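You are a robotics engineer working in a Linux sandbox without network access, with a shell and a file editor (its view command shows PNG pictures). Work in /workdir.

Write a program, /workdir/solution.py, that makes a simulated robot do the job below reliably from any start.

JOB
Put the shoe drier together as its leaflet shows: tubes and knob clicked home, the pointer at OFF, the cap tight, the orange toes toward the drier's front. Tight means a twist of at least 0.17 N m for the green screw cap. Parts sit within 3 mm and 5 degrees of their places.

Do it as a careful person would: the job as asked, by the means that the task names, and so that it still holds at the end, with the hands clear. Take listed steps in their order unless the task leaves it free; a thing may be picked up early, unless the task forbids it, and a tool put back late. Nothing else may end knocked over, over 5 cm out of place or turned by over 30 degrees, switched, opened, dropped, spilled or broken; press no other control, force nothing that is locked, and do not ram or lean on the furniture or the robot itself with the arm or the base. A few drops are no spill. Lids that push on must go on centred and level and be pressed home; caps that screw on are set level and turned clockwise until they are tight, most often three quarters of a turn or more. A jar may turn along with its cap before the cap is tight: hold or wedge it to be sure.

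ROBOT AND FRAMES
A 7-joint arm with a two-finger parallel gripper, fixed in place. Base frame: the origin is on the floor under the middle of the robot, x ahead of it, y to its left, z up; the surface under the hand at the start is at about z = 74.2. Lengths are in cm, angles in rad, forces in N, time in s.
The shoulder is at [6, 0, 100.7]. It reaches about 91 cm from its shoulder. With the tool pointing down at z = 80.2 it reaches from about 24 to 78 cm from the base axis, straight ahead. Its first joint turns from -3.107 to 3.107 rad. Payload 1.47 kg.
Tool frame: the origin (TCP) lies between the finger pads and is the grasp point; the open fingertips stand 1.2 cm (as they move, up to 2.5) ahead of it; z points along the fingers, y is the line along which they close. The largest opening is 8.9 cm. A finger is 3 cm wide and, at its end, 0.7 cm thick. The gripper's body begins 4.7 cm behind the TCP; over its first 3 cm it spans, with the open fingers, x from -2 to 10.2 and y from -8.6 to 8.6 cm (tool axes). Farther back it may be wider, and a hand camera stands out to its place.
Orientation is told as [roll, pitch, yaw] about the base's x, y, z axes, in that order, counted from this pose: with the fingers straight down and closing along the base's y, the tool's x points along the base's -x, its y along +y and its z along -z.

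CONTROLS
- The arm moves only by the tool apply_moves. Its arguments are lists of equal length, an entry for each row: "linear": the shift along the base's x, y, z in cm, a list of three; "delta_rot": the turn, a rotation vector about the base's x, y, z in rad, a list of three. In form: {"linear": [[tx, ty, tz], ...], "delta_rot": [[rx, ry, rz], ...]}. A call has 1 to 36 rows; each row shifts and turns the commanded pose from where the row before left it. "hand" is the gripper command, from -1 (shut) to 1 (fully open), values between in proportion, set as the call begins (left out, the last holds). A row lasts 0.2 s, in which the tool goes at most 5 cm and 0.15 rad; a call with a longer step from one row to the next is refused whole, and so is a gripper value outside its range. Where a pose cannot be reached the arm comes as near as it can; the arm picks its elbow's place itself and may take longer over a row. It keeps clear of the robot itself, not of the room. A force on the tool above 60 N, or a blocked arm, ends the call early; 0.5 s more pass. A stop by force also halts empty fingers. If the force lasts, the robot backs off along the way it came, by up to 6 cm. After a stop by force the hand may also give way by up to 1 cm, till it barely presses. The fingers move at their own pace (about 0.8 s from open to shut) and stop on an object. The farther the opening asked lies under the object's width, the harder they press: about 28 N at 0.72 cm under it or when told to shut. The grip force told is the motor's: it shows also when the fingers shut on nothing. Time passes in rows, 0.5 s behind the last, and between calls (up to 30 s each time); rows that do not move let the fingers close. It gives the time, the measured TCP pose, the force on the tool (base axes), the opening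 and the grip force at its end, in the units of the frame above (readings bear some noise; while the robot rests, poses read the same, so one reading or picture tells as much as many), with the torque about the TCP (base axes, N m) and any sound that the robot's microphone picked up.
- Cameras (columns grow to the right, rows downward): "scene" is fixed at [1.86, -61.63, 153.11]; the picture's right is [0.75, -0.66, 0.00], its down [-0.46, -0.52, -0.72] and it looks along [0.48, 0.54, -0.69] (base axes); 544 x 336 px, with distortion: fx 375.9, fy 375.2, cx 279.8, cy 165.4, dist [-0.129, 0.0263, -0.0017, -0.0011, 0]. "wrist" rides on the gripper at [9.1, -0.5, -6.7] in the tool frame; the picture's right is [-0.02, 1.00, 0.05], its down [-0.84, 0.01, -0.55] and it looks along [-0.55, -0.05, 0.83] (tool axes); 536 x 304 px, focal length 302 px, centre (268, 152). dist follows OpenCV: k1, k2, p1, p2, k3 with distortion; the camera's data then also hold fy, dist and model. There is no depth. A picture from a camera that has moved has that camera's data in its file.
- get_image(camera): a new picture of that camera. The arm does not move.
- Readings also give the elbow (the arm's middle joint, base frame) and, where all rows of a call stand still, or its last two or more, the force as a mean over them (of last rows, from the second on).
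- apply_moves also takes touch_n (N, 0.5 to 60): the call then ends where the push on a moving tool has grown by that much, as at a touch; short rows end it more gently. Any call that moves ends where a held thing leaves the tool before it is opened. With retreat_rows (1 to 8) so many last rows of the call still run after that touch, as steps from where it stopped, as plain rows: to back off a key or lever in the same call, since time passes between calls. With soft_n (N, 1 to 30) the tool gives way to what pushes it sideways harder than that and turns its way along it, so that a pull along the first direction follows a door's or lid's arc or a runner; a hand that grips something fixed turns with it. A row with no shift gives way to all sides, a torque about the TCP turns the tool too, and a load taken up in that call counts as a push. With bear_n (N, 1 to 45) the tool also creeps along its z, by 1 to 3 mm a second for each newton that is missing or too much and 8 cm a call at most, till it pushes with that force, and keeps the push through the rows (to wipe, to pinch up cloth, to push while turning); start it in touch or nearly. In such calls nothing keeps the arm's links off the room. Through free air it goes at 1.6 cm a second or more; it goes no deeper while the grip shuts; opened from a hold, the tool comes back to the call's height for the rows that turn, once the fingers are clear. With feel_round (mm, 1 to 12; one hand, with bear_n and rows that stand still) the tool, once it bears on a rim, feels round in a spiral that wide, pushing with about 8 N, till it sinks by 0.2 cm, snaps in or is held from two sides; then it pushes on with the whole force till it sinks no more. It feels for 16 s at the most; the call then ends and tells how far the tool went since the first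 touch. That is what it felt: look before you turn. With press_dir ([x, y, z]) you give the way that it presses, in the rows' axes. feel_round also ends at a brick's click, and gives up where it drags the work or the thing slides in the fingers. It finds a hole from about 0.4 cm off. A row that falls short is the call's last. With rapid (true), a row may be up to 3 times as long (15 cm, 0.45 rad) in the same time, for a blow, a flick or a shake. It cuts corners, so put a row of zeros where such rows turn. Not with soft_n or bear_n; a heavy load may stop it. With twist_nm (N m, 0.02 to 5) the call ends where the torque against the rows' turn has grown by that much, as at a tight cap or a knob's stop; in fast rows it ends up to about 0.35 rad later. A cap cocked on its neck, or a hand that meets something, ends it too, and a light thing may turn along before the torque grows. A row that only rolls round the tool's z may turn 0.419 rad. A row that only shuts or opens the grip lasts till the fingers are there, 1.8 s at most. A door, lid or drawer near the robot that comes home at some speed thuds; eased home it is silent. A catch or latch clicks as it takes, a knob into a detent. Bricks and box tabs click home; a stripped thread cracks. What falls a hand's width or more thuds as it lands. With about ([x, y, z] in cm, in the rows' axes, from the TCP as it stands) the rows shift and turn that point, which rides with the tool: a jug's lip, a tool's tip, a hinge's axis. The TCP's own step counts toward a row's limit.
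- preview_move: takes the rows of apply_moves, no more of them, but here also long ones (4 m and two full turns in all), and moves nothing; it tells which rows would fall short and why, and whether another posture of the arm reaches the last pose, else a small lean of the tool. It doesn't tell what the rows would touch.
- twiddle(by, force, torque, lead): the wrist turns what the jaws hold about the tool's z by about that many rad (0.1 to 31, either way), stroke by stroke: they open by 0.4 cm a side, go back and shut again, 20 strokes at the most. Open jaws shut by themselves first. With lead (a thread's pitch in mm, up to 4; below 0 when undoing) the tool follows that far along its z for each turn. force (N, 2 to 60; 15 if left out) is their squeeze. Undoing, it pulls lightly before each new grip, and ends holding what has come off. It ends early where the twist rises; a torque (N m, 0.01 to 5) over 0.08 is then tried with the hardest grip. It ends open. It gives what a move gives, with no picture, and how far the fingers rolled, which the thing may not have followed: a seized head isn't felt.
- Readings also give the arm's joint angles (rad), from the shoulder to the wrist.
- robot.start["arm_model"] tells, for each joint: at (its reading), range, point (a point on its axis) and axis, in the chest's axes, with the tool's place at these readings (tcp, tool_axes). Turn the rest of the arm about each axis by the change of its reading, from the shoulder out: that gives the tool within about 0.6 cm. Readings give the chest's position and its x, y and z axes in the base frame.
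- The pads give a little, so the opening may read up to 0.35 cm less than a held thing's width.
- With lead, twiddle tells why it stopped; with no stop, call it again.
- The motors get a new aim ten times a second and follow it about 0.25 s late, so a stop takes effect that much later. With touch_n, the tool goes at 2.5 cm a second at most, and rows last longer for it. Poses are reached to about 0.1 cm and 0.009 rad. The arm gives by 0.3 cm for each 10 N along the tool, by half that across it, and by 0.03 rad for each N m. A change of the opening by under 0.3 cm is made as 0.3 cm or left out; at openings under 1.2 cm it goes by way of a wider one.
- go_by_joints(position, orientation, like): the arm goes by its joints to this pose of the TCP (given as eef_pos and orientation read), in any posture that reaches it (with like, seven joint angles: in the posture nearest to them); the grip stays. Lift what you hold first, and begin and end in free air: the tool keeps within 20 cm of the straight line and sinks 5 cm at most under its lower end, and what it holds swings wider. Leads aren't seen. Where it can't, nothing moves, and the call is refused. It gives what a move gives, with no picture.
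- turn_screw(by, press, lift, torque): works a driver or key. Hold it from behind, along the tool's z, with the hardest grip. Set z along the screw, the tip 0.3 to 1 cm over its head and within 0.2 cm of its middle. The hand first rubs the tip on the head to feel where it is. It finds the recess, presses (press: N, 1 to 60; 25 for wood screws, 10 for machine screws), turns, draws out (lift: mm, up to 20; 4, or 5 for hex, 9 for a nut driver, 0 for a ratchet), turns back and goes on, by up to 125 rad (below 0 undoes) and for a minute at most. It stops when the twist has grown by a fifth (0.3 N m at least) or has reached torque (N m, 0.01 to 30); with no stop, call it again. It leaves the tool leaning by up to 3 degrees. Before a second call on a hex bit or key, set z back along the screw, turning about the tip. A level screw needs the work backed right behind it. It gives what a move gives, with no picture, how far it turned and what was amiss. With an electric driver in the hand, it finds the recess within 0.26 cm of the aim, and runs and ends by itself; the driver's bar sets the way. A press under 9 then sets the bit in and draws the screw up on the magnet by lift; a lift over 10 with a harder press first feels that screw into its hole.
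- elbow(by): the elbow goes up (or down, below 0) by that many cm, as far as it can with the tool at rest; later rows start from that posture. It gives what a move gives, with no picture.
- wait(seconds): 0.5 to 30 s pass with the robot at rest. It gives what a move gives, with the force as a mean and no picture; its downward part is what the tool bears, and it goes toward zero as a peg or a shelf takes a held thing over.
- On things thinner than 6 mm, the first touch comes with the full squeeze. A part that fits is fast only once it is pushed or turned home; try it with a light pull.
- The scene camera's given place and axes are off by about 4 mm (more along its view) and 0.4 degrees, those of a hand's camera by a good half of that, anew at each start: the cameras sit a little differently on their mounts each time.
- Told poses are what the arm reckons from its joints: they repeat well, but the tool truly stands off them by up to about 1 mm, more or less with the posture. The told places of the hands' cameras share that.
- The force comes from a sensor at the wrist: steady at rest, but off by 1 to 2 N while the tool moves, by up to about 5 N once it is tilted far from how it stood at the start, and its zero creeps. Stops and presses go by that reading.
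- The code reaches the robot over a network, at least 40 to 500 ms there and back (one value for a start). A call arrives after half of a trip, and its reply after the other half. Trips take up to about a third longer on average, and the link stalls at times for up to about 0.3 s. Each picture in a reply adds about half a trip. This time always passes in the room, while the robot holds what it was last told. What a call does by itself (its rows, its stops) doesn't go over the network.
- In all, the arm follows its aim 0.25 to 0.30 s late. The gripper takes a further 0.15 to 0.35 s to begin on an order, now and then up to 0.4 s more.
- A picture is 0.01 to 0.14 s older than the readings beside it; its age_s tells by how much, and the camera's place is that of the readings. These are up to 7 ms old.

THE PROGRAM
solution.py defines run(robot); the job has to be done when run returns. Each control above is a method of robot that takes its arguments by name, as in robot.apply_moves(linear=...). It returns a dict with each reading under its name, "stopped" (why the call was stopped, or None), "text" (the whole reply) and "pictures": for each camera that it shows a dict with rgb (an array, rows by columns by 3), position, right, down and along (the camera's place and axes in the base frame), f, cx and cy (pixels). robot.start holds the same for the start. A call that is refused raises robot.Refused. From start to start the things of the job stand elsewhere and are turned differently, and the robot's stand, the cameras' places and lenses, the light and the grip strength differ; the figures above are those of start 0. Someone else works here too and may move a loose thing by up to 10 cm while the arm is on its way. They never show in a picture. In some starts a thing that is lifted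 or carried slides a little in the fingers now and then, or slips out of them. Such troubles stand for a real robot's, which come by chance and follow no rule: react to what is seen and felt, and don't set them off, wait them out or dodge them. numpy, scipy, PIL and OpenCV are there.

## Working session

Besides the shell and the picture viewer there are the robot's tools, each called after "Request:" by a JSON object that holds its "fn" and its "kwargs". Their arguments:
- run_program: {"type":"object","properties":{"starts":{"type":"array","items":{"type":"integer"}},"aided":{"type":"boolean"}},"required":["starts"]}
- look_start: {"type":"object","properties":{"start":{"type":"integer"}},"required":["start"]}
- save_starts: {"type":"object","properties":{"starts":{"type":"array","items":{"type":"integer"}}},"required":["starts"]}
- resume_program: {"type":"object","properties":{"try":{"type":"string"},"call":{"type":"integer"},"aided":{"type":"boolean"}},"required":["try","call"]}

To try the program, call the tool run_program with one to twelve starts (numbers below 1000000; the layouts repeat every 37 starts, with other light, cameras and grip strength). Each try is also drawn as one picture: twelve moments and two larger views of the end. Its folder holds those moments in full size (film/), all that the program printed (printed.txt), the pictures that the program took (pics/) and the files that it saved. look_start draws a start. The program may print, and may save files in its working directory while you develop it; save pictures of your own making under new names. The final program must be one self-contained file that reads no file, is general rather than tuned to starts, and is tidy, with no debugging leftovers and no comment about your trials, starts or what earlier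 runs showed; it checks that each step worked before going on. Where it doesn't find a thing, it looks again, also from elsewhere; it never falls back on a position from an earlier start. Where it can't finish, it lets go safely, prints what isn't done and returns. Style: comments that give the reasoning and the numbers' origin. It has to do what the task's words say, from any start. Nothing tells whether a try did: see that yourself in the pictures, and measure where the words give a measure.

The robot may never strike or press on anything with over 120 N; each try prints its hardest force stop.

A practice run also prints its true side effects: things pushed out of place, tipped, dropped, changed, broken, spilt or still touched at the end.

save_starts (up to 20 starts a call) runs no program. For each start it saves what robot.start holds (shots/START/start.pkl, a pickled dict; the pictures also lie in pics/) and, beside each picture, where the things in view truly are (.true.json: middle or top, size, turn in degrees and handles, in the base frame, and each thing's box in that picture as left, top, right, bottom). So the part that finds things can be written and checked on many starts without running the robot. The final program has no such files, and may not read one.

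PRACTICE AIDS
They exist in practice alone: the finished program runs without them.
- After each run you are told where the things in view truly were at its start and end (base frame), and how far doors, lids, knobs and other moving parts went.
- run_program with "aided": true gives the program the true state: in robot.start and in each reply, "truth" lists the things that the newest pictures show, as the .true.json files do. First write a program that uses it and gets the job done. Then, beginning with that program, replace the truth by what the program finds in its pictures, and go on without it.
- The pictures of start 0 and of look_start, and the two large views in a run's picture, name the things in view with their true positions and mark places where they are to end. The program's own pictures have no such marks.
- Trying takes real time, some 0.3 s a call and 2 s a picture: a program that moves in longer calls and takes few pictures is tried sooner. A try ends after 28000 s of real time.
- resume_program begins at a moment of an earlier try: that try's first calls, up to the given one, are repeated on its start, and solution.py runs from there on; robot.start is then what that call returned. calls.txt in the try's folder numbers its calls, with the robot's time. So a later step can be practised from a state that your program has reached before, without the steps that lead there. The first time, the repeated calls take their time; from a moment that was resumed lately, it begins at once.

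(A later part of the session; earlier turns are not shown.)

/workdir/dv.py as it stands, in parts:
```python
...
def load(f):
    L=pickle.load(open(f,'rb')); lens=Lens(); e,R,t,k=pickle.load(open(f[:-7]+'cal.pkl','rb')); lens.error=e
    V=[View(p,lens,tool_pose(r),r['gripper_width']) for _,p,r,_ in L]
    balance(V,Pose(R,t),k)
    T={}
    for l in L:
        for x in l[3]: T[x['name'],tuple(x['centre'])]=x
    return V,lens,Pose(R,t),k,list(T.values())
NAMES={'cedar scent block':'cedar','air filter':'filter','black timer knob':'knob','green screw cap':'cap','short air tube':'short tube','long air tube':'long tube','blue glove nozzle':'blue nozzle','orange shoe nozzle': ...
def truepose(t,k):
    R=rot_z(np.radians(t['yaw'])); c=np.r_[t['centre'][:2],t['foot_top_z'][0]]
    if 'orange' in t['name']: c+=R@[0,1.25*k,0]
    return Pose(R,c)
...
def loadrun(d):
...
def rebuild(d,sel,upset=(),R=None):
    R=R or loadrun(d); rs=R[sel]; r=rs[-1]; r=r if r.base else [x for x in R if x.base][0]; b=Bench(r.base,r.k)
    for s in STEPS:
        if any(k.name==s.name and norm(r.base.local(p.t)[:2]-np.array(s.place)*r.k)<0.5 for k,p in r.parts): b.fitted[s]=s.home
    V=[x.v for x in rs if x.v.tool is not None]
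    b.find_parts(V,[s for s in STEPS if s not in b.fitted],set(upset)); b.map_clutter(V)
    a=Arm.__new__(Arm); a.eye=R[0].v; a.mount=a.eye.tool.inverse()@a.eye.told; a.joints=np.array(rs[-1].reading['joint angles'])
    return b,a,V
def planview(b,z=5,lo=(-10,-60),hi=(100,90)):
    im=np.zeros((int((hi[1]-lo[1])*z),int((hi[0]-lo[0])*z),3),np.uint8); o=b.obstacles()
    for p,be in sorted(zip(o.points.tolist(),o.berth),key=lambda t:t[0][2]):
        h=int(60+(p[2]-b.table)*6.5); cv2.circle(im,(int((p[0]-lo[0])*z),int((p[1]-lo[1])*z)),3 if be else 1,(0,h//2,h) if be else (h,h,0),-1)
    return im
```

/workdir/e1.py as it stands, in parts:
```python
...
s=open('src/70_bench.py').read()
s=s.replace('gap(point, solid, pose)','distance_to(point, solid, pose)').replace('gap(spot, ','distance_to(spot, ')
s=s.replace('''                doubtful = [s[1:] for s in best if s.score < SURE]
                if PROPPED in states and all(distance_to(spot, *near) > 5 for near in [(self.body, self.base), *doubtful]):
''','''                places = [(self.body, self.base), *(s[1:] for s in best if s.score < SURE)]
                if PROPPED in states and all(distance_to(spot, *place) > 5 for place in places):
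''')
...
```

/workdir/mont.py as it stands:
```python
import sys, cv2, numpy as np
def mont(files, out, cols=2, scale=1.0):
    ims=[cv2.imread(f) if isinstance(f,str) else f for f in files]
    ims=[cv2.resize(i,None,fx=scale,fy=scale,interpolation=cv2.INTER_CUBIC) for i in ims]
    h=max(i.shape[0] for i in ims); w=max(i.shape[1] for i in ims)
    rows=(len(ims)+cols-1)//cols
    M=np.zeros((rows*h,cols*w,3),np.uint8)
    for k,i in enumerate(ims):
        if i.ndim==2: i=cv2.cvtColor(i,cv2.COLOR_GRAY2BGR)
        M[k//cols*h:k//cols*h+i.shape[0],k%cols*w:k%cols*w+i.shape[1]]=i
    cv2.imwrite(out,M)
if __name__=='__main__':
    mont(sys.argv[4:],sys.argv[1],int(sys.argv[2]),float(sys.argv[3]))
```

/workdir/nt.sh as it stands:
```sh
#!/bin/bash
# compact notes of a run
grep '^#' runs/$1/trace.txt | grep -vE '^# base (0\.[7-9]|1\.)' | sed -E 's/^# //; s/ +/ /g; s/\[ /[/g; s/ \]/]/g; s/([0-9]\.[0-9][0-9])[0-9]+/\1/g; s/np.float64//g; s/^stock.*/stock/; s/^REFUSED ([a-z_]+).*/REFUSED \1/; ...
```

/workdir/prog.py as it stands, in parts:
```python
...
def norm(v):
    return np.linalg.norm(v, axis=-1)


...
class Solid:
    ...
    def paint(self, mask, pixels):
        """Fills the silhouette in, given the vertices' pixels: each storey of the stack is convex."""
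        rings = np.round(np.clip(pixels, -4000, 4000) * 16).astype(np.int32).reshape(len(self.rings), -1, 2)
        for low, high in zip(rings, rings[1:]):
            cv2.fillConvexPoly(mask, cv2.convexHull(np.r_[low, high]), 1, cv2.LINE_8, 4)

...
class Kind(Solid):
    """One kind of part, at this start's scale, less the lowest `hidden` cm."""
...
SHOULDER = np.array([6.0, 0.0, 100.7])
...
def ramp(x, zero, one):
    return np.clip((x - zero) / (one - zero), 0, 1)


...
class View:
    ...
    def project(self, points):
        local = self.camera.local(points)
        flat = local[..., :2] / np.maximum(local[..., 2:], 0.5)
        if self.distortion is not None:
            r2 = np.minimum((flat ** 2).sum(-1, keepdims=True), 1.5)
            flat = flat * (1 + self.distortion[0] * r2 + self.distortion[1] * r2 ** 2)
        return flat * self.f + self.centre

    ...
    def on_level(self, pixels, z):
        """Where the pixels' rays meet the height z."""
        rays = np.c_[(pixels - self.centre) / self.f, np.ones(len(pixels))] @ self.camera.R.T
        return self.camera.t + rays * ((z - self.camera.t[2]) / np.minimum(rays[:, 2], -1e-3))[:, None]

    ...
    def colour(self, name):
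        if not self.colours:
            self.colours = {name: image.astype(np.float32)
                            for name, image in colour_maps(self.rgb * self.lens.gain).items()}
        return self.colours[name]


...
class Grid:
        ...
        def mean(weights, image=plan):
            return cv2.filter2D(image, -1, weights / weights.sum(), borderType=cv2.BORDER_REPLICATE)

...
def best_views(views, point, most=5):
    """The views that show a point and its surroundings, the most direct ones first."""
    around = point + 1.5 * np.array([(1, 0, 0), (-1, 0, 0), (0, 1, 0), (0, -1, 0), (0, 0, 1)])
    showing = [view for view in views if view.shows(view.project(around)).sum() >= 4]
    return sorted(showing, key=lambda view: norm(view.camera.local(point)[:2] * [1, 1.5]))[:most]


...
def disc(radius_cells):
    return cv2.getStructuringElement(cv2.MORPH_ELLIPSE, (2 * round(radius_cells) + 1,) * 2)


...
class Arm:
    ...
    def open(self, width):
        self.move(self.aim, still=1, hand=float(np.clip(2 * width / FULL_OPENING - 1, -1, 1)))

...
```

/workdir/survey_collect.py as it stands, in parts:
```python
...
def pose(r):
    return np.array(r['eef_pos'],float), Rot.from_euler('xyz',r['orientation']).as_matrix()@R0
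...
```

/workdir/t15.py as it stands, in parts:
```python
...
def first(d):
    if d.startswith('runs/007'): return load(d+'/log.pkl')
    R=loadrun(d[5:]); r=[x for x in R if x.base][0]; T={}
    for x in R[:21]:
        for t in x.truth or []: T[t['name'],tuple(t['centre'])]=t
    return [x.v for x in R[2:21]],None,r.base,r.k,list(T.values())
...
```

Request:
{"fn": "run_program", "kwargs": {"starts": [4,6,7,11,12,14,15,16], "aided": true}}

```text
start 4: the program ran to its end; ended at 1386 s after 795 calls; force stops 0; side effects: none; picture: runs/012_start4/film.png
truly, at the start (base frame, cm): shoe drier base middle [58.3, 0.2, 76.9], turned 83.0 degrees; orange shoe nozzle middle [53.9, 44.6, 77.6], turned -83.0 degrees; blue glove nozzle middle [36.3, 5.1, 77.3], turned -140.0 degrees; orange shoe nozzle middle [74.2, -27.9, 77.6], turned 94.0 degrees; blue glove nozzle middle [32.0, -26.5, 77.3], turned -103.0 degrees; air filter middle [42.3, -21.7, 77.2], turned 82.0 degrees; cedar scent block middle [30.2, 7.8, 75.0], turned -178.0 degrees; long air tube middle [56.4, 34.4, 81.4], turned 101.0 degrees; short air tube middle [58.5, 23.8, 78.7], turned 101.0 degrees; long air tube middle [59.7, -35.0, 81.4], turned 82.0 degrees; short air tube middle [61.2, -24.3, 78.7], turned 82.0 degrees; green screw cap middle [38.9, 21.2, 76.7], turned -137.0 degrees; black timer knob middle [39.8, -31.4, 76.2], turned 170.0 degrees; packing insert middle [47.8, 27.2, 74.1], turned -79.0 degrees
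truly, at the end (base frame, cm): shoe drier base middle [58.3, 0.2, 76.9], turned 83.0 degrees; orange shoe nozzle middle [54.6, -5.4, 94.9], turned 82.0 degrees; blue glove nozzle middle [60.3, -10.1, 89.2], turned 83.0 degrees; orange shoe nozzle middle [56.1, 6.5, 94.9], turned 82.0 degrees; blue glove nozzle middle [62.8, 9.6, 89.2], turned 83.0 degrees; air filter middle [54.0, 0.8, 78.5], turned 83.0 degrees; long air tube middle [53.3, -5.2, 84.5], turned 83.0 degrees; short air tube middle [60.2, -10.0, 81.8], turned 83.0 degrees; long air tube middle [54.8, 6.7, 84.5], turned 83.0 degrees; short air tube middle [62.8, 9.6, 81.8], turned 83.0 degrees; green screw cap middle [61.3, -3.3, 81.0], turned 26.0 degrees; black timer knob middle [62.1, 2.8, 80.5], turned 82.0 degrees; shoe drier leaflet middle [82.8, -0.6, 86.3], turned -92.0 degrees
truly, parts that move: card box lid flap turns from 90 (shut) to 0 (open) degrees: 0 at the start, 0 to 0 on the way, 0 at the end; card box left lid wing turns from 90 (shut) to 0 (open) degrees: 0 at the start, 0 to 0 on the way, 0 at the end; card box left back ear turns from 90 (shut) to 0 (open) degrees: 0 at the start, 0 to 0 on the way, 0 at the end
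cedar: there is no way to take it
cedar: there is no way to take it
cedar: there is no way to take it
cedar: there is no way to take it
cedar: there is no way to take it
cap: it is no longer where it was seen
The shoe drier is put together.

start 6: the program ran to its end; ended at 863 s after 480 calls; force stops 0; side effects: none; picture: runs/012_start6/film.png
truly, at the start (base frame, cm): shoe drier base middle [50.5, 43.0, 78.3], turned -67.0 degrees; orange shoe nozzle middle [14.8, 71.4, 78.9], turned -41.0 degrees; blue glove nozzle middle [31.5, 38.0, 78.7], turned -7.0 degrees; orange shoe nozzle middle [40.3, 33.5, 78.9], turned -164.0 degrees; blue glove nozzle middle [72.0, 6.4, 78.7], turned 122.0 degrees; air filter middle [31.9, 58.5, 78.5], turned -50.0 degrees; cedar scent block middle [46.5, 65.1, 76.6], turned 122.0 degrees; long air tube middle [13.0, 55.0, 82.2], turned -51.0 degrees; short air tube middle [49.5, 11.0, 79.9], turned -46.0 degrees; long air tube middle [19.0, 47.7, 82.2], turned -50.0 degrees; short air tube middle [56.3, 4.5, 79.9], turned -43.0 degrees; green screw cap middle [63.6, 21.5, 78.1], turned -107.0 degrees; black timer knob middle [27.5, 64.0, 77.6], turned -57.0 degrees; packing insert middle [22.7, 56.9, 75.8], turned 130.0 degrees
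truly, at the end (base frame, cm): shoe drier base middle [50.5, 43.0, 78.3], turned -66.0 degrees; orange shoe nozzle middle [50.8, 48.8, 94.0], turned -66.0 degrees; blue glove nozzle middle [51.4, 33.9, 89.1], turned -67.0 degrees; orange shoe nozzle middle [55.0, 39.1, 94.0], turned -66.0 degrees; blue glove nozzle middle [44.5, 49.8, 89.1], turned -67.0 degrees; air filter middle [54.0, 44.5, 79.7], turned -66.0 degrees; long air tube middle [56.1, 39.6, 84.9], turned -67.0 degrees; short air tube middle [44.5, 49.8, 82.6], turned -66.0 degrees; long air tube middle [51.9, 49.3, 84.9], turned -66.0 degrees; short air tube middle [51.4, 33.8, 82.6], turned -66.0 degrees; green screw cap middle [46.7, 44.3, 81.9], turned 31.0 degrees; black timer knob middle [48.8, 39.2, 81.4], turned -69.0 degrees
truly, parts that move: card box lid flap turns from 90 (shut) to 0 (open) degrees: 0 at the start, 0 to 0 on the way, 0 at the end; card box left lid wing turns from 90 (shut) to 0 (open) degrees: 0 at the start, 0 to 0 on the way, 0 at the end; card box left back ear turns from 90 (shut) to 0 (open) degrees: 0 at the start, 0 to 0 on the way, 0 at the end
The shoe drier is put together.

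start 7: the program ran to its end; ended at 773 s after 529 calls; force stops 0; side effects: none; picture: runs/012_start7/film.png
truly, at the start (base frame, cm): shoe drier base middle [52.5, -0.1, 77.6], turned -78.0 degrees; orange shoe nozzle middle [39.1, 16.9, 78.2], turned 112.0 degrees; blue glove nozzle middle [64.9, 11.0, 78.0], turned -71.0 degrees; orange shoe nozzle middle [71.1, -21.2, 78.2], turned 162.0 degrees; blue glove nozzle middle [32.6, 0.7, 78.0], turned -56.0 degrees; air filter middle [36.2, -21.7, 77.8], turned 101.0 degrees; cedar scent block middle [64.0, 19.6, 75.9], turned -158.0 degrees; long air tube middle [49.8, 41.2, 81.6], turned 96.0 degrees; short air tube middle [52.7, -18.5, 79.2], turned 100.0 degrees; long air tube middle [50.8, 31.7, 81.6], turned 97.0 degrees; short air tube middle [54.6, -27.8, 79.2], turned 101.0 degrees; green screw cap middle [31.8, 31.0, 77.4], turned 107.0 degrees; black timer knob middle [37.3, -30.0, 76.9], turned -80.0 degrees; packing insert middle [45.1, -24.9, 75.1], turned -79.0 degrees
truly, at the end (base frame, cm): shoe drier base middle [52.5, -0.2, 77.6], turned -78.0 degrees; orange shoe nozzle middle [56.1, -4.8, 93.4], turned -78.0 degrees; blue glove nozzle middle [47.9, 7.8, 88.4], turned -78.0 degrees; orange shoe nozzle middle [54.0, 5.6, 93.4], turned -78.0 degrees; blue glove nozzle middle [51.5, -9.3, 88.4], turned -78.0 degrees; air filter middle [56.2, 0.6, 79.0], turned 102.0 degrees; long air tube middle [57.3, -4.6, 84.3], turned 102.0 degrees; short air tube middle [47.9, 7.8, 81.9], turned 102.0 degrees; long air tube middle [55.1, 5.8, 84.3], turned 102.0 degrees; short air tube middle [51.4, -9.3, 81.9], turned 102.0 degrees; green screw cap middle [48.9, 1.9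, 81.2], turned 170.0 degrees; black timer knob middle [50.0, -3.5, 80.8], turned -78.0 degrees; shoe drier leaflet middle [79.2, 6.5, 87.4], turned -88.0 degrees
truly, parts that move: card box lid flap turns from 90 (shut) to 0 (open) degrees: 0 at the start, 0 to 0 on the way, 0 at the end; card box lid turns from 90 (shut) to 0 (open) degrees: 0 at the start, 0 to 0 on the way, 0 at the end; card box left lid wing turns from 90 (shut) to 0 (open) degrees: 0 at the start, 0 to 0 on the way, 0 at the end; card box left back ear turns from 90 (shut) to 0 (open) degrees: 0 at the start, 0 to 0 on the way, 0 at the end
The shoe drier is put together.

start 11: the program ran to its end; ended at 750 s after 469 calls; force stops 0; side effects: none; picture: runs/012_start11/film.png
truly, at the start (base frame, cm): shoe drier base middle [52.7, 3.0, 78.4], turned -95.0 degrees; orange shoe nozzle middle [38.6, 11.6, 79.1], turned -37.0 degrees; blue glove nozzle middle [67.3, 3.3, 78.8], turned 77.0 degrees; orange shoe nozzle middle [23.4, -26.0, 79.1], turned -51.0 degrees; blue glove nozzle middle [33.4, 2.0, 78.8], turned 7.0 degrees; air filter middle [39.4, -18.2, 78.7], turned 79.0 degrees; cedar scent block middle [27.5, 11.3, 76.4], turned 11.0 degrees; long air tube middle [55.5, 26.2, 82.9], turned 84.0 degrees; short air tube middle [56.2, -32.4, 80.2], turned -99.0 degrees; long air tube middle [58.2, -21.8, 82.9], turned 79.0 degrees; short air tube middle [56.6, 36.9, 80.2], turned -98.0 degrees; green screw cap middle [36.5, 30.5, 78.2], turned 157.0 degrees; black timer knob middle [37.2, -25.9, 77.6], turned -25.0 degrees; packing insert middle [46.2, 32.6, 75.6], turned -96.0 degrees; oven cleaner can middle [73.3, 33.6, 85.3], turned -177.0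 degrees
truly, at the end (base frame, cm): shoe drier base middle [52.7, 3.0, 78.4], turned -95.0 degrees; orange shoe nozzle middle [56.2, 8.8, 96.4], turned -96.0 degrees; blue glove nozzle middle [48.6, -6.6, 90.7], turned -95.0 degrees; orange shoe nozzle middle [55.2, -3.3, 96.4], turned -95.0 degrees; blue glove nozzle middle [50.3, 13.2, 90.7], turned 85.0 degrees; air filter middle [57.0, 2.7, 80.0], turned 85.0 degrees; long air tube middle [56.5, -3.4, 86.0], turned -95.0 degrees; short air tube middle [50.3, 13.2, 83.3], turned 85.0 degrees; long air tube middle [57.5, 8.7, 86.0], turned -95.0 degrees; short air tube middle [48.6, -6.6, 83.3], turned 85.0 degrees; green screw cap middle [49.5, 6.5, 82.5], turned -35.0 degrees; black timer knob middle [49.0, 0.2, 82.0], turned -95.0 degrees
truly, parts that move: card box lid flap turns from 90 (shut) to 0 (open) degrees: 0 at the start, 0 to 0 on the way, 0 at the end; card box left lid wing turns from 90 (shut) to 0 (open) degrees: 0 at the start, 0 to 0 on the way, 0 at the end; card box lid turns from 90 (shut) to 0 (open) degrees: 0 at the start, 0 to 0 on the way, 0 at the end
The shoe drier is put together.

start 12: the program ran to its end; ended at 800 s after 471 calls; force stops 0; side effects: none; picture: runs/012_start12/film.png
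truly, at the start (base frame, cm): shoe drier base middle [42.2, 46.3, 78.4], turned -44.0 degrees; orange shoe nozzle middle [29.9, 29.4, 79.1], turned 79.0 degrees; blue glove nozzle middle [38.2, 32.8, 78.8], turned 176.0 degrees; orange shoe nozzle middle [68.7, 16.3, 79.1], turned -121.0 degrees; blue glove nozzle middle [66.5, 36.5, 78.8], turned 150.0 degrees; air filter middle [27.8, 63.8, 78.7], turned -42.0 degrees; cedar scent block middle [11.6, 74.4, 76.6], turned 171.0 degrees; long air tube middle [53.4, 10.9, 82.7], turned -45.0 degrees; short air tube middle [46.2, 18.2, 80.2], turned -45.0 degrees; long air tube middle [8.1, 57.1, 82.7], turned 138.0 degrees; short air tube middle [15.8, 50.3, 80.2], turned 138.0 degrees; green screw cap middle [60.4, 31.0, 78.2], turned 108.0 degrees; black timer knob middle [18.5, 69.1, 77.7], turned 118.0 degrees; packing insert middle [56.5, 21.1, 75.8], turned 135.0 degrees
truly, at the end (base frame, cm): shoe drier base middle [42.2, 46.3, 78.4], turned -44.0 degrees; orange shoe nozzle middle [40.1, 52.3, 95.5], turned -44.0 degrees; blue glove nozzle middle [46.9, 37.6, 90.1], turned 136.0 degrees; orange shoe nozzle middle [48.3, 44.4, 95.5], turned -44.0 degrees; blue glove nozzle middle [33.3, 50.6, 90.1], turned -44.0 degrees; air filter middle [45.1, 49.3, 80.0], turned 137.0 degrees; long air tube middle [40.9, 53.2, 85.6], turned -44.0 degrees; short air tube middle [46.9, 37.5, 83.1], turned 136.0 degrees; long air tube middle [49.2, 45.3, 85.6], turned 136.0 degrees; short air tube middle [33.3, 50.6, 83.1], turned -44.0 degrees; green screw cap middle [37.8, 46.0, 82.4], turned -138.0 degrees; black timer knob middle [42.1, 41.9, 81.9], turned -43.0 degrees
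truly, parts that move: card box left lid wing turns from 90 (shut) to 0 (open) degrees: 0 at the start, 0 to 0 on the way, 0 at the end; card box left back ear turns from 90 (shut) to 0 (open) degrees: 0 at the start, 0 to 0 on the way, 0 at the end; card box lid flap turns from 90 (shut) to 0 (open) degrees: 0 at the start, 0 to 0 on the way, 0 at the end
The shoe drier is put together.

start 14: the program ran to its end; ended at 690 s after 446 calls; force stops 0; side effects: none; picture: runs/012_start14/film.png
truly, at the start (base frame, cm): shoe drier base middle [54.8, 0.8, 78.0], turned -80.0 degrees; orange shoe nozzle middle [53.9, 48.1, 78.8], turned -68.0 degrees; blue glove nozzle middle [62.7, 47.6, 78.5], turned -5.0 degrees; orange shoe nozzle middle [41.1, 2.1, 78.8], turned -31.0 degrees; blue glove nozzle middle [67.2, -21.0, 78.5], turned -152.0 degrees; air filter middle [57.3, 25.6, 78.3], turned -91.0 degrees; cedar scent block middle [40.6, 45.9, 76.1], turned -113.0 degrees; long air tube middle [37.0, -31.4, 82.6], turned -92.0 degrees; short air tube middle [38.2, 25.8, 79.9], turned -90.0 degrees; long air tube middle [37.3, -20.6, 82.6], turned -92.0 degrees; short air tube middle [38.3, 36.6, 79.9], turned -91.0 degrees; green screw cap middle [57.6, -20.1, 77.8], turned 106.0 degrees; black timer knob middle [58.0, 34.9, 77.3], turned -71.0 degrees; packing insert middle [47.1, -26.3, 75.2], turned 88.0 degrees; packing insert middle [48.2, 31.1, 75.2], turned 89.0 degrees
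truly, at the end (base frame, cm): shoe drier base middle [54.7, 0.8, 78.0], turned -80.0 degrees; orange shoe nozzle middle [56.6, 7.2, 96.0], turned -80.0 degrees; blue glove nozzle middle [53.3, -9.6, 90.4], turned -79.0 degrees; orange shoe nozzle middle [58.8, -4.7, 96.0], turned -80.0 degrees; blue glove nozzle middle [49.8, 10.0, 90.4], turned -80.0 degrees; air filter middle [59.0, 1.5, 79.7], turned -79.0 degrees; long air tube middle [60.1, -4.4, 85.6], turned -80.0 degrees; short air tube middle [49.8, 9.9, 82.9], turned -80.0 degrees; long air tube middle [57.9, 7.5, 85.6], turned -80.0 degrees; short air tube middle [53.3, -9.6, 82.9], turned 100.0 degrees; green screw cap middle [50.8, 3.2, 82.2], turned -99.0 degrees; black timer knob middle [51.9, -2.9, 81.6], turned -80.0 degrees
truly, parts that move: card box left lid wing turns from 90 (shut) to 0 (open) degrees: 0 at the start, 0 to 0 on the way, 0 at the end; card box left back ear turns from 90 (shut) to 0 (open) degrees: 0 at the start, 0 to 0 on the way, 0 at the end; card box lid turns from 90 (shut) to 0 (open) degrees: 0 at the start, 0 to 0 on the way, 0 at the end; card box lid flap turns from 90 (shut) to 0 (open) degrees: 0 at the start, 0 to 0 on the way, 0 at the end
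The shoe drier is put together.

start 15: the program ran to its end; ended at 665 s after 434 calls; force stops 0; side effects: none; picture: runs/012_start15/film.png
truly, at the start (base frame, cm): shoe drier base middle [52.2, 16.8, 77.4], turned -97.0 degrees; orange shoe nozzle middle [33.0, 56.5, 78.1], turned -41.0 degrees; blue glove nozzle middle [60.6, 53.4, 77.8], turned 46.0 degrees; orange shoe nozzle middle [35.0, 8.5, 78.1], turned -177.0 degrees; blue glove nozzle middle [31.8, 0.7, 77.8], turned -52.0 degrees; air filter middle [40.2, -8.2, 77.7], turned 101.0 degrees; cedar scent block middle [38.2, 21.2, 75.8], turned 27.0 degrees; long air tube middle [45.7, 45.2, 81.5], turned 103.0 degrees; short air tube middle [58.5, -14.3, 79.1], turned -78.0 degrees; long air tube middle [47.9, 36.0, 81.5], turned 102.0 degrees; short air tube middle [56.7, -5.0, 79.1], turned -79.0 degrees; green screw cap middle [29.4, 31.6, 77.3], turned 69.0 degrees; black timer knob middle [42.4, -15.4, 76.8], turned -80.0 degrees; packing insert middle [49.0, -11.3, 75.0], turned -79.0 degrees
truly, at the end (base frame, cm): shoe drier base middle [52.2, 16.8, 77.4], turned -96.0 degrees; orange shoe nozzle middle [54.2, 11.2, 93.3], turned -97.0 degrees; blue glove nozzle middle [48.4, 8.4, 88.3], turned -96.0 degrees; orange shoe nozzle middle [55.4, 21.8, 93.3], turned -96.0 degrees; blue glove nozzle middle [50.4, 25.8, 88.3], turned 84.0 degrees; air filter middle [56.0, 16.3, 78.9], turned 83.0 degrees; long air tube middle [56.6, 21.6, 84.1], turned 84.0 degrees; short air tube middle [48.4, 8.4, 81.8], turned -96.0 degrees; long air tube middle [55.4, 11.0, 84.1], turned -97.0 degrees; short air tube middle [50.3, 25.8, 81.8], turned -96.0 degrees; green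 screw cap middle [49.5, 19.9, 81.1], turned -163.0 degrees; black timer knob middle [48.9, 14.4, 80.6], turned -100.0 degrees; shoe drier leaflet middle [76.5, 19.8, 87.3], turned -81.0 degrees; packing insert middle [38.2, 38.6, 75.0], turned -77.0 degrees
truly, parts that move: card box lid flap turns from 90 (shut) to 0 (open) degrees: 0 at the start, 0 to 0 on the way, 0 at the end; card box lid turns from 90 (shut) to 0 (open) degrees: 0 at the start, 0 to 0 on the way, 0 at the end; card box left lid wing turns from 90 (shut) to 0 (open) degrees: 0 at the start, 0 to 0 on the way, 0 at the end
The shoe drier is put together.

start 16: the program ran to its end; ended at 1974 s after 1105 calls; force stops 0; side effects: none; picture: runs/012_start16/film.png
truly, at the start (base frame, cm): shoe drier base middle [49.6, 5.7, 77.0], turned 77.0 degrees; orange shoe nozzle middle [73.3, 30.9, 77.7], turned -32.0 degrees; blue glove nozzle middle [31.4, 21.3, 77.4], turned 79.0 degrees; orange shoe nozzle middle [36.1, 1.8, 77.7], turned -180.0 degrees; blue glove nozzle middle [26.8, -21.1, 77.4], turned 160.0 degrees; air filter middle [41.9, -16.7, 77.3], turned 69.0 degrees; cedar scent block middle [75.5, 42.2, 75.1], turned 92.0 degrees; long air tube middle [58.8, 39.5, 81.4], turned 94.0 degrees; short air tube middle [59.6, 29.0, 78.8], turned -87.0 degrees; long air tube middle [59.4, -23.4, 81.4], turned 69.0 degrees; short air tube middle [55.6, -33.2, 78.8], turned 69.0 degrees; green screw cap middle [43.1, 25.9, 76.8], turned 152.0 degrees; black timer knob middle [36.8, -28.8, 76.3], turned -179.0 degrees; packing insert middle [49.5, 33.5, 74.3], turned -86.0 degrees; shoe drier leaflet middle [81.0, 2.6, 86.5], turned -94.0 degrees
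truly, at the end (base frame, cm): shoe drier base middle [49.6, 5.8, 77.0], turned 75.0 degrees; orange shoe nozzle middle [45.3, 0.8, 94.6], turned 76.0 degrees; blue glove nozzle middle [55.1, 14.4, 89.1], turned 75.0 degrees; orange shoe nozzle middle [36.1, 1.8, 77.7], turned -180.0 degrees; blue glove nozzle middle [50.2, -4.4, 89.1], turned 75.0 degrees; air filter middle [45.5, 6.8, 78.6], turned -105.0 degrees; long air tube middle [47.0, 12.5, 84.4], turned 75.0 degrees; short air tube middle [55.1, 14.3, 81.8], turned 75.0 degrees; long air tube middle [44.0, 1.1, 84.4], turned 75.0 degrees; short air tube middle [50.2, -4.4, 81.8], turned 75.0 degrees; green screw cap middle [52.1, 1.9, 81.1], turned 27.0 degrees; black timer knob middle [53.6, 7.9, 80.5], turned 76.0 degrees
truly, parts that move: card box lid flap turns from 90 (shut) to 0 (open) degrees: 0 at the start, 0 to 0 on the way, 0 at the end; card box left lid wing turns from 90 (shut) to 0 (open) degrees: 0 at the start, 0 to 0 on the way, 0 at the end; card box left back ear turns from 90 (shut) to 0 (open) degrees: 0 at the start, 0 to 0 on the way, 0 at the end; card box lid turns from 90 (shut) to 0 (open) degrees: 0 at the start, 0 to 0 on the way, 0 at the end
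orange nozzle: it is no longer where it was seen
orange nozzle: it does not go into its seat
orange nozzle: from close by, it is not where it seemed to be
orange nozzle: it is not to be seen
orange nozzle: it is not to be seen
orange nozzle: it is not to be seen
orange nozzle: from close by, it is not where it seemed to be
orange nozzle: from close by, it is not where it seemed to be
Not done: orange nozzle
```

```bash
cd /workdir && python3 st.py 012 | cut -c1-520; ./nt.sh 012_start16 | tail -n +11 | cut -c1-1500; ./nt.sh 012_start4 | head -2 | cut -c1-1500
```

```text
start11 fil:sinks2 p-0.9 cap:held0.78,-0.11,-0.06 cap:held0.68,-0.09,-0.04 tw22:[0.2  0.42 0.76] top-0.01 cap:sinks9 ora:sinks2 ora:held0.95,-0.07,-0.07 cpu41 ora:sinks3
start12 ced:stage c2.2 l-8 fil:sinks3 p2.4 p1.0 tw24:[0.27 0.27 0.55] top0.01 blu:grip0.45 blu:sinks2 blu:grip0.45 ora:refit0.57/0.0 cpu145
start14 fil:sinks4 p-0.2 cap:refit0.55/0.1 tw21:[0.18 0.27 0.55] top0.03 cap:sinks2 blu:grip0.48 blu:grip0.62 cpu40
start15 p0.2 kno:sinks2 cap:held0.90,-0.08,-0.05 tw20:[0.18 0.35 0.63] top0.06 cap:sinks2 sho:sinks3 lon:sinks2 blu:grip0.65 ora:sinks2 cpu39 ora:sinks2
start16 ced:stage c3.4 l22 fil:sinks2 kno:stage c5.7 l-22 p0.7 tw21:[0.17 0.4  0.49] top-0.00 blu:grip0.48 ora:refit0.06/0.1 T! ora:seat-0.01 ora:plan c9.5 l45 ora:grip-0.62 REF ora:held0.55,0.26,-0.00 ora:held0.53,0.29,-0.00 ora:held0.52,0.30,0.00 T! ora:seat-0.00 ora:sinks29 ora:seat0.64 T! ora:seat0.47 ora:seat-0.01 T! ora:seat0.47 ora:seat-0.01 T! ora:seat0.46 ora:seat-0.01 T! ora:seat0.47 ora:seat-0.01 T! ora:seat0.47 ora:seat-0.01 T! cpu1418
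start4 T! :seat0.65 T! :seat0.63 T! :seat0.62 T! :seat0.62 T! :seat0.62 p0.4 cap:refit0.00/0.0 T! cap:seat0.25 tw27:[0.27 0.34 0.67] top-0.05 sho:slid0.6 sho:sinks2 lon:sinks2 blu:grip0.49 ora:seat0.59 ora:seat0.64 cpu378
start6 ced:stage c2.0 l-15 ced:held1.00,-0.11,-0.06 fil:sinks2 kno:base0.72 p1.9 cap:refit0.62/0.1 tw20:[0.18 0.23 0.56] top0.02 lon:slid0.5 blu:sinks3 ora:held0.97,-0.31,-0.08 ora:sinks4 cpu119 ora:sinks6
start7 ced:sinks5 fil:sinks5 p2.4 p-1.7 tw15:[0.15 0.28 0.54] top0.07 cap:sinks2 sho:sinks3 sho:sinks2 lon:slid0.8 blu:grip0.48 blu:slid0.4 ora:seat0.54 cpu39 ora:sinks19
PLAN long tube True .28 .00 .00|refit long tube .83 [-.00 .03 .]|grip -.02|touch -.02|held [.95 .95] [-.05 -.06] -.00|sink .01 [-.03 .06]|in seat .98 [.00 .00 -.03]|top .12|pressed [-5. -2. 19.] ['snap']
PLAN blue nozzle True .27 .00 .00|refit blue nozzle .90 [.02 -.01 .]|grip .44|touch .07|held [.98 .98] [-.02 .01] .00|sink .00 [-.02 -.01]|in seat .75
PLAN blue nozzle True .27 .00 .00|refit blue nozzle .81 [-.01 -.05 .]|grip .47|touch .00|held [.94 .93] [-.04 .02] .00|sink -.01 [.02 .02]|in seat .76
PLAN orange nozzle True 1.42 1.04 15.00|refit orange nozzle .06 [.08 .01 .]|TROUBLE it is no longer where it was seen|in seat .66|in seat .77|in seat -.00|scores [.79 .50]|scores [.88 .51]|stock
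PLAN orange nozzle True 9.54 6.64 45.00|refit orange nozzle .91 [-.05 .01 -.]|grip -.61|REFUSED go_by_joints|touch .07|held [.13 .54] [.26 -.40] -.00|sink -1.58 [-.08 -.04]|sink -1.53 [-.10 -.06]|sink -1.61 [-. -.00]|sink -1.65 [.14 .05]|sink -1.54 [-.1 -.07]|sink -.83 [-.16 -.18]|sink -.63 [-.15 -.16]|sink -.60 [-.14 -.18]|touch .01|held [.11 .52] [.28 -.38] -.00|sink -1.51 [-.05 -.06]|sink -1.39 [-.11 -.14]|sink -.58 [-.14 -.13]|sink -.50 [-.13 -.14]|sink -.49 [-.13 -.14]|sink -1.65 [.01 .21]|sink -1.50 [-.06 -.15]|sink -.54 [-.12 -.19]|sink -.51 [-.11 -.19]|sink -1.61 [.29 .00]|sink -1.62 [.28 .02]|sink -1.49 [-.23 -.16]|sink -1.47 [-.21 -.16]|touch -.00|held [.15 .52] [.29 -.38] .00|sink -1.56 [-.01 -.00]|sink -1.52 [-.07 -.03]|sink -1.64 [.17 .22]|sink -.56 [-.14 -.15]|sink -.53 [-.14 -.15]|sink -1.66 [-.11 .13]|sink -1.60 [.09 -.11]|sink -1.60 [.07 -.09]|TROUBLE it does not go into its seat|in seat .66|in seat .77|in seat -.00|scores [.85 .60]|scores [.87 .47]|stock
PLAN orange nozzle True .78 .00 .00|refit orange nozzle .85 [.04 .01 .]|grip .02|touch .07|held [.84 .93] [-.07 .04] .01|sink .00 [-.01 .00]|in seat .64|inspect [] 2 [] [72.43 69.01 81.00] [.13 -.78 -.61]|TROUBLE from close by, it is not where it seemed to be|in seat .46|in seat .77|in seat .73|in seat -.01|scores [.60]|scores []|stock|TROUBLE it is not to be seen|in seat .46|in seat .77|in seat .73|in seat -.01|scores [.59]|scores []|stock|TROUBLE it is not to be seen|in seat .46|in seat .77|in seat .73|in seat -.01|scores [.46]|scores []|stock|TROUBLE it is not to be seen|in seat .46|in seat .77|in seat .73|in seat -.01|scores [.60]|scores [.62]|stock|inspect [(.61)] 4 (array([36.12, .44, 73.28]), array([., -., 1.])) [36.09 .46 73.24] [. -. 1.]|TROUBLE from close by, it is not where it seemed to be|in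 seat .46|in seat .76|in seat .73|in seat -.01|scores [.52]|scores [.54]|stock|inspect [(.53)] 4 (array([36.12, .44, 73.27]), array([., -., 1.])) [36.08 .44 73.24] [. -. 1.]|TROUBLE from close by, it is not where it seemed to be|cpu 1417.60|
scores [.82 .74 .82 .76 .85 .81 .78 .77 .82 .70 .87 .85]|stock|inspect [(.85)] 4 (array([30.19, 7.79, 73.17]), array([., -., 1.])) [30.16 7.75 73.18] [-. -. 1.]|TROUBLE there is no way to take it|in seat .64 [.01 .00 .15]|top -.67|scores [.81 .74 .80 .77 .84 .81 .78 .77 .84 .70 .87 .84]|stock|inspect [(.83)] 4 (array([30.21, 7.79, 73.17]), array([., -., 1.])) [30.15 7.78 73.16] [-. . 1.]|TROUBLE there is no way to take it|in seat .62 [.00 -.00 .13]|top -.67|scores [.83 .74 .80 .74 .87 .83 .77 .77 .81 .72 .87 .82]|stock|inspect [(.84)] 4 (array([30.19, 7.77, 73.17]), array([., -., 1.])) [30.11 7.77 73.16] [-. -. 1.]|TROUBLE there is no way to take it|in seat .61 [.00 .01 .14]|top -.63|scores [.82 .73 .81 .77 .89 .84 .77 .74 .81 .72 .90 .84]|stock|inspect [(.84)] 4 (array([30.22, 7.79, 73.17]), array([., -., 1.])) [30.13 7.73 73.17] [-. . 1.]|TROUBLE there is no way to take it|in seat .62 [.00 -.00 .19]|top -.65|scores [.82 .71 .79 .75 .85 .81 .77 .77 .83 .70 .88 .83]|stock|inspect [(.84)] 4 (array([30.21, 7.79, 73.17]), array([-., -., 1.])) [30.15 7.76 73.16] [-. . 1.]|TROUBLE there is no way to take it|in seat .62 [.00 .00 .15]|top -.59|scores [.84 .75 .80 .76 .84 .83 .79 .76 .82 .71 .87 .81]|stock|inspect [(.85)] 4 (array([30.23, 7.81 , 73.16]), array([., -., 1.])) [30.12 7.73 73.16] [. . 1.]
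PLAN cedar True 1.23 .00 .00|refit cedar .90 [-.00 -.00 .]|grip -.00|touch .01|held [.98 .99] [-.04 -.01] -.00|sink .01 [-.06 -.00]|in seat .80 [-.04 .06 .06]
```

```bash
cd /workdir && cat > t23.py <<'EOF'
from dv import *
R=loadrun('012_start16'); ims=[]
for r in [R[-1],R[-3],R[-20]]:
    ims.append(r.v.raw[...,::-1].copy())
for r in [R[-1],R[-3],R[-20]]:
    ims.append(np.dstack([r.v.colour('wood'),r.v.colour('orange'),r.v.colour('orange')]).__mul__(255).astype(np.uint8))
print(r.v.lens.gain)
mont(ims,'v/a.png',3,1.0)
EOF
python3 t23.py
```

```text
[1.004 0.957 1.042]
```

View /workdir/v/a.png

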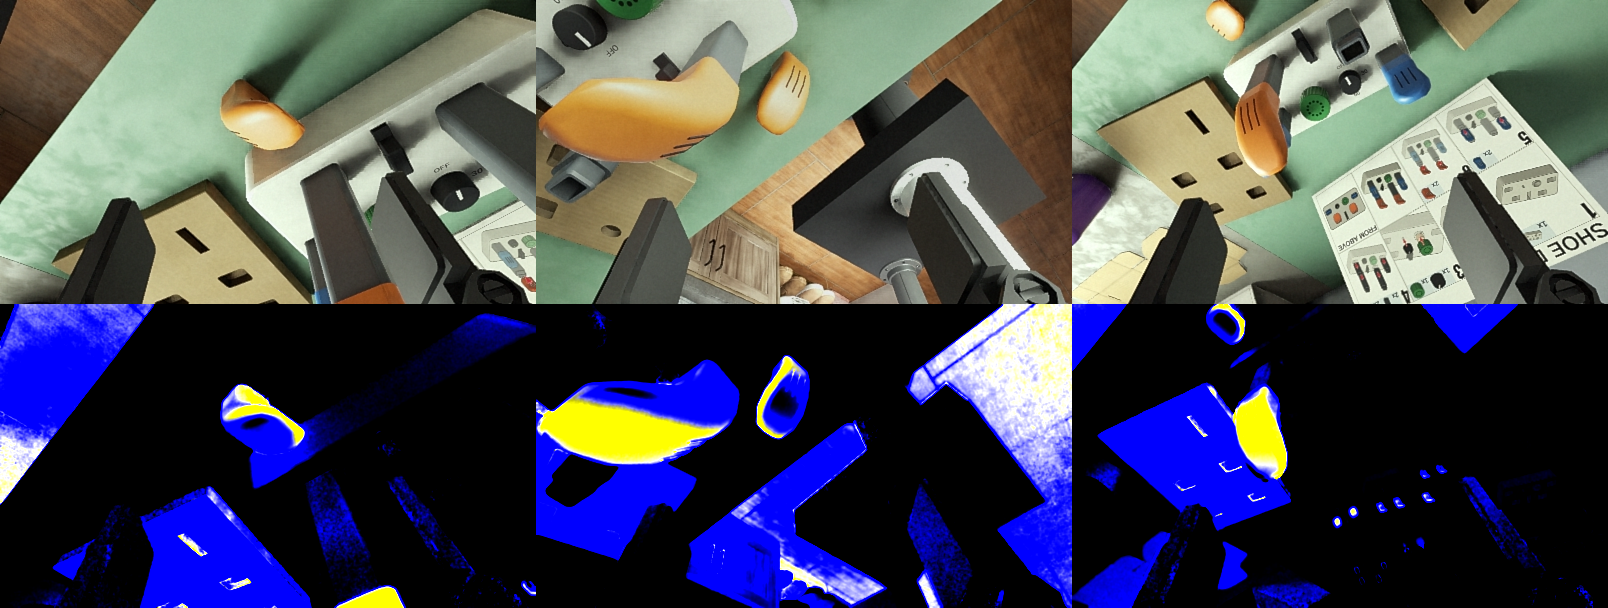

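```bash
cd /workdir && cat > t24.py <<'EOF'
from dv import *
from t15 import first
from multiprocessing import Pool
def one(f):
    V,lens,B,k,T=first(f); D={}
    for v in V:
        allm=np.zeros_like(v.clear)
        def add(n,m,c):
            i=np.flatnonzero(m&v.clear); i=np.random.permutation(i)[:c]
            D.setdefault(n,[]).append(np.c_[v.rgb.reshape(-1,3)[i],cv2.GaussianBlur(v.rgb*v.lens.gain,(0,0),.7).reshape(-1,3)[i]])
        for t in T:
            if t['name'] in NAMES:
                K=Kind(NAMES[t['name']],k,1.2 if 'tube' in t['name'] or 'filter' in t['name'] else 0); m=np.zeros_like(v.clear); K.paint(m,v.project(truepose(t,k)(K.vertices))); allm|=m
                add(K.colour,cv2.erode(m,disc(2)),150)
        yy,xx=np.indices(v.clear.shape); P=v.on_level(np.c_[xx.ravel(),yy.ravel()],B.t[2]-6); r=norm(P[:,:2]-B.t[:2]).reshape(xx.shape)
        add('rest',(1-cv2.dilate(allm,disc(3)))&np.uint8((r<45)&(norm(P[:,:2]-SHOULDER[:2]).reshape(xx.shape)>38)),1500)
    return {n:np.concatenate(x) for n,x in D.items()}
F={f.split('start')[1]:f for f in sorted(sum((glob.glob('runs/'+a+'*') for a in ('007','011','012')),[]))}
with Pool(2) as p: A=p.map(one,F.values(),1)
pickle.dump(A,open('v/pix.pkl','wb'))
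ims=[]
for row in (0,1):
  for n in ('orange','wood','rest'):
    X=np.concatenate([a[n] for a in A if n in a]); s=X[:,3:]+8; red=np.log(s[:,0]/s[:,1]); blue=np.log(s[:,2]/s[:,1])
    y=(red if row==0 else -blue)
    H=np.histogram2d(y,X[:,0],[130,128],[[-.2,1.1],[0,256]])[0]; im=cv2.applyColorMap(np.uint8(np.log1p(H)/np.log1p(H.max())*255),cv2.COLORMAP_INFERNO); im=cv2.resize(im[::-1],(512,390),interpolation=0)
    for g in (0,.2,.4,.6,.8): yy=int((1.1-g)*300); cv2.line(im,(0,yy),(511,yy),(90,90,90)); cv2.putText(im,str(g),(0,yy),0,.4,(255,255,255))
    for g in (100,200,220,240): cv2.line(im,(2*g,0),(2*g,389),(90,90,90))
    cv2.putText(im,n+(' red' if row==0 else ' -blue'),(40,16),0,.6,(255,255,255)); ims.append(im)
mont(ims,'v/a.png',3,1.0)
EOF
python3 t24.py
```

```text
(no output)
```

View /workdir/v/a.png

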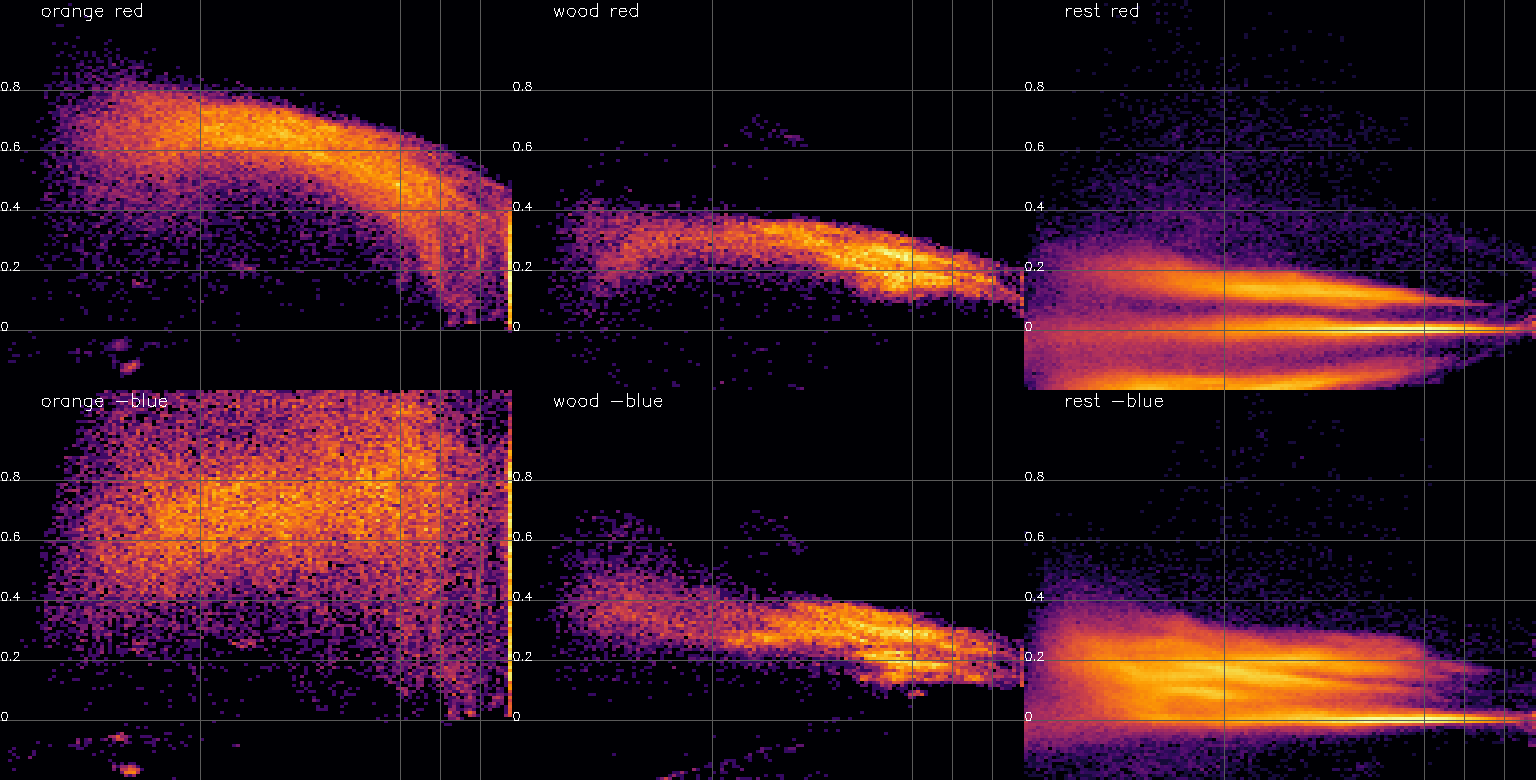

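```bash
cd /workdir && cat > t25.py <<'EOF'
from dv import *
A=pickle.load(open('v/pix.pkl','rb'))
def f(X,a,lo,hi,n='orange'):
    s=X[:,3:]+8; b=1/(1-a*ramp(s.max(1),lo,hi)); red=b*np.log(s[:,0]/s[:,1]); blue=b*np.log(s[:,2]/s[:,1]); warm=.6*red-.8*blue; green=-.85*red-.52*blue
    if n=='blue': return ramp(0.6 * blue - 0.8 * red, 0.28, 0.48) * ramp(blue, 0.1, 0.2) * ramp(red, -0.1, -0.2)
    if n=='green': return ramp(green, 0.36, 0.52) * ramp(blue, -0.1, -0.2) * ramp(red, -0.15, -0.3)
    return ramp(warm,.38,.58)*ramp(red,.18,.3)*ramp(blue,-.2,-.3)
for n in ('orange','blue','green'):
  for p in [(0,0,1),(.5,140,250),(.65,140,250),(.7,170,245),(.8,170,250),(.75,180,240)]:
    print(n,p,np.sort([f(a[n],*p,n).mean() for a in A if n in a])[:5],np.sort([f(a['rest'],*p,n).mean() for a in A])[-4:])
EOF
python3 t25.py
cat > t26.py <<'EOF'
from dv import *
R=loadrun('012_start4'); b,a,V=rebuild('012_start4',slice(2,21),R=R)
ced=[p for p in b.loose if p.kind.name=='cedar'][0]
c=b.clutter; n=c[norm((c-ced.pose.t)[:,:2])<12]; print(len(n),n.min(0),n.max(0),b.table)
ims=[cv2.resize(planview(b,5,(10,-20),(80,40)),(536,460))]+[v.raw[...,::-1].copy() for v in best_views(V,ced.pose.t)[:2]]
mont(ims,'v/a.png',3,1.0)
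EOF
python3 t26.py
```

```text
orange (0, 0, 1) [0.697 0.698 0.752 0.755 0.814] [0.004 0.004 0.007 0.008]
orange (0.5, 140, 250) [0.812 0.882 0.883 0.895 0.909] [0.004 0.008 0.008 0.01 ]
orange (0.65, 140, 250) [0.849 0.897 0.918 0.923 0.938] [0.005 0.009 0.009 0.011]
orange (0.7, 170, 245) [0.868 0.891 0.928 0.934 0.938] [0.005 0.009 0.009 0.01 ]
orange (0.8, 170, 250) [0.891 0.892 0.938 0.944 0.952] [0.005 0.009 0.009 0.01 ]
orange (0.75, 180, 240) [0.889 0.898 0.936 0.938 0.943] [0.006 0.008 0.009 0.009]
blue (0, 0, 1) [0.83  0.849 0.9   0.901 0.922] [0.004 0.008 0.01  0.012]
blue (0.5, 140, 250) [0.879 0.905 0.914 0.923 0.936] [0.004 0.008 0.01  0.012]
blue (0.65, 140, 250) [0.885 0.906 0.923 0.932 0.942] [0.004 0.008 0.01  0.012]
blue (0.7, 170, 245) [0.883 0.905 0.922 0.927 0.941] [0.004 0.008 0.01  0.012]
blue (0.8, 170, 250) [0.884 0.905 0.922 0.932 0.942] [0.004 0.008 0.01  0.012]
blue (0.75, 180, 240) [0.883 0.905 0.922 0.927 0.942] [0.004 0.008 0.01  0.012]
green (0, 0, 1) [0.679 0.715 0.8   0.899 0.939] [0.002 0.002 0.005 0.038]
green (0.5, 140, 250) [0.738 0.818 0.865 0.907 0.952] [0.002 0.005 0.008 0.038]
green (0.65, 140, 250) [0.752 0.872 0.88  0.912 0.959] [0.007 0.015 0.026 0.038]
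green (0.7, 170, 245) [0.734 0.861 0.898 0.902 0.94 ] [0.005 0.014 0.027 0.038]
green (0.8, 170, 250) [0.737 0.868 0.902 0.938 0.94 ] [0.007 0.027 0.034 0.038]
green (0.75, 180, 240) [0.723 0.859 0.899 0.938 0.939] [0.008 0.032 0.033 0.038]
60 [29.     7.    74.162] [32.     9.    96.162] 73.16226393980519
```

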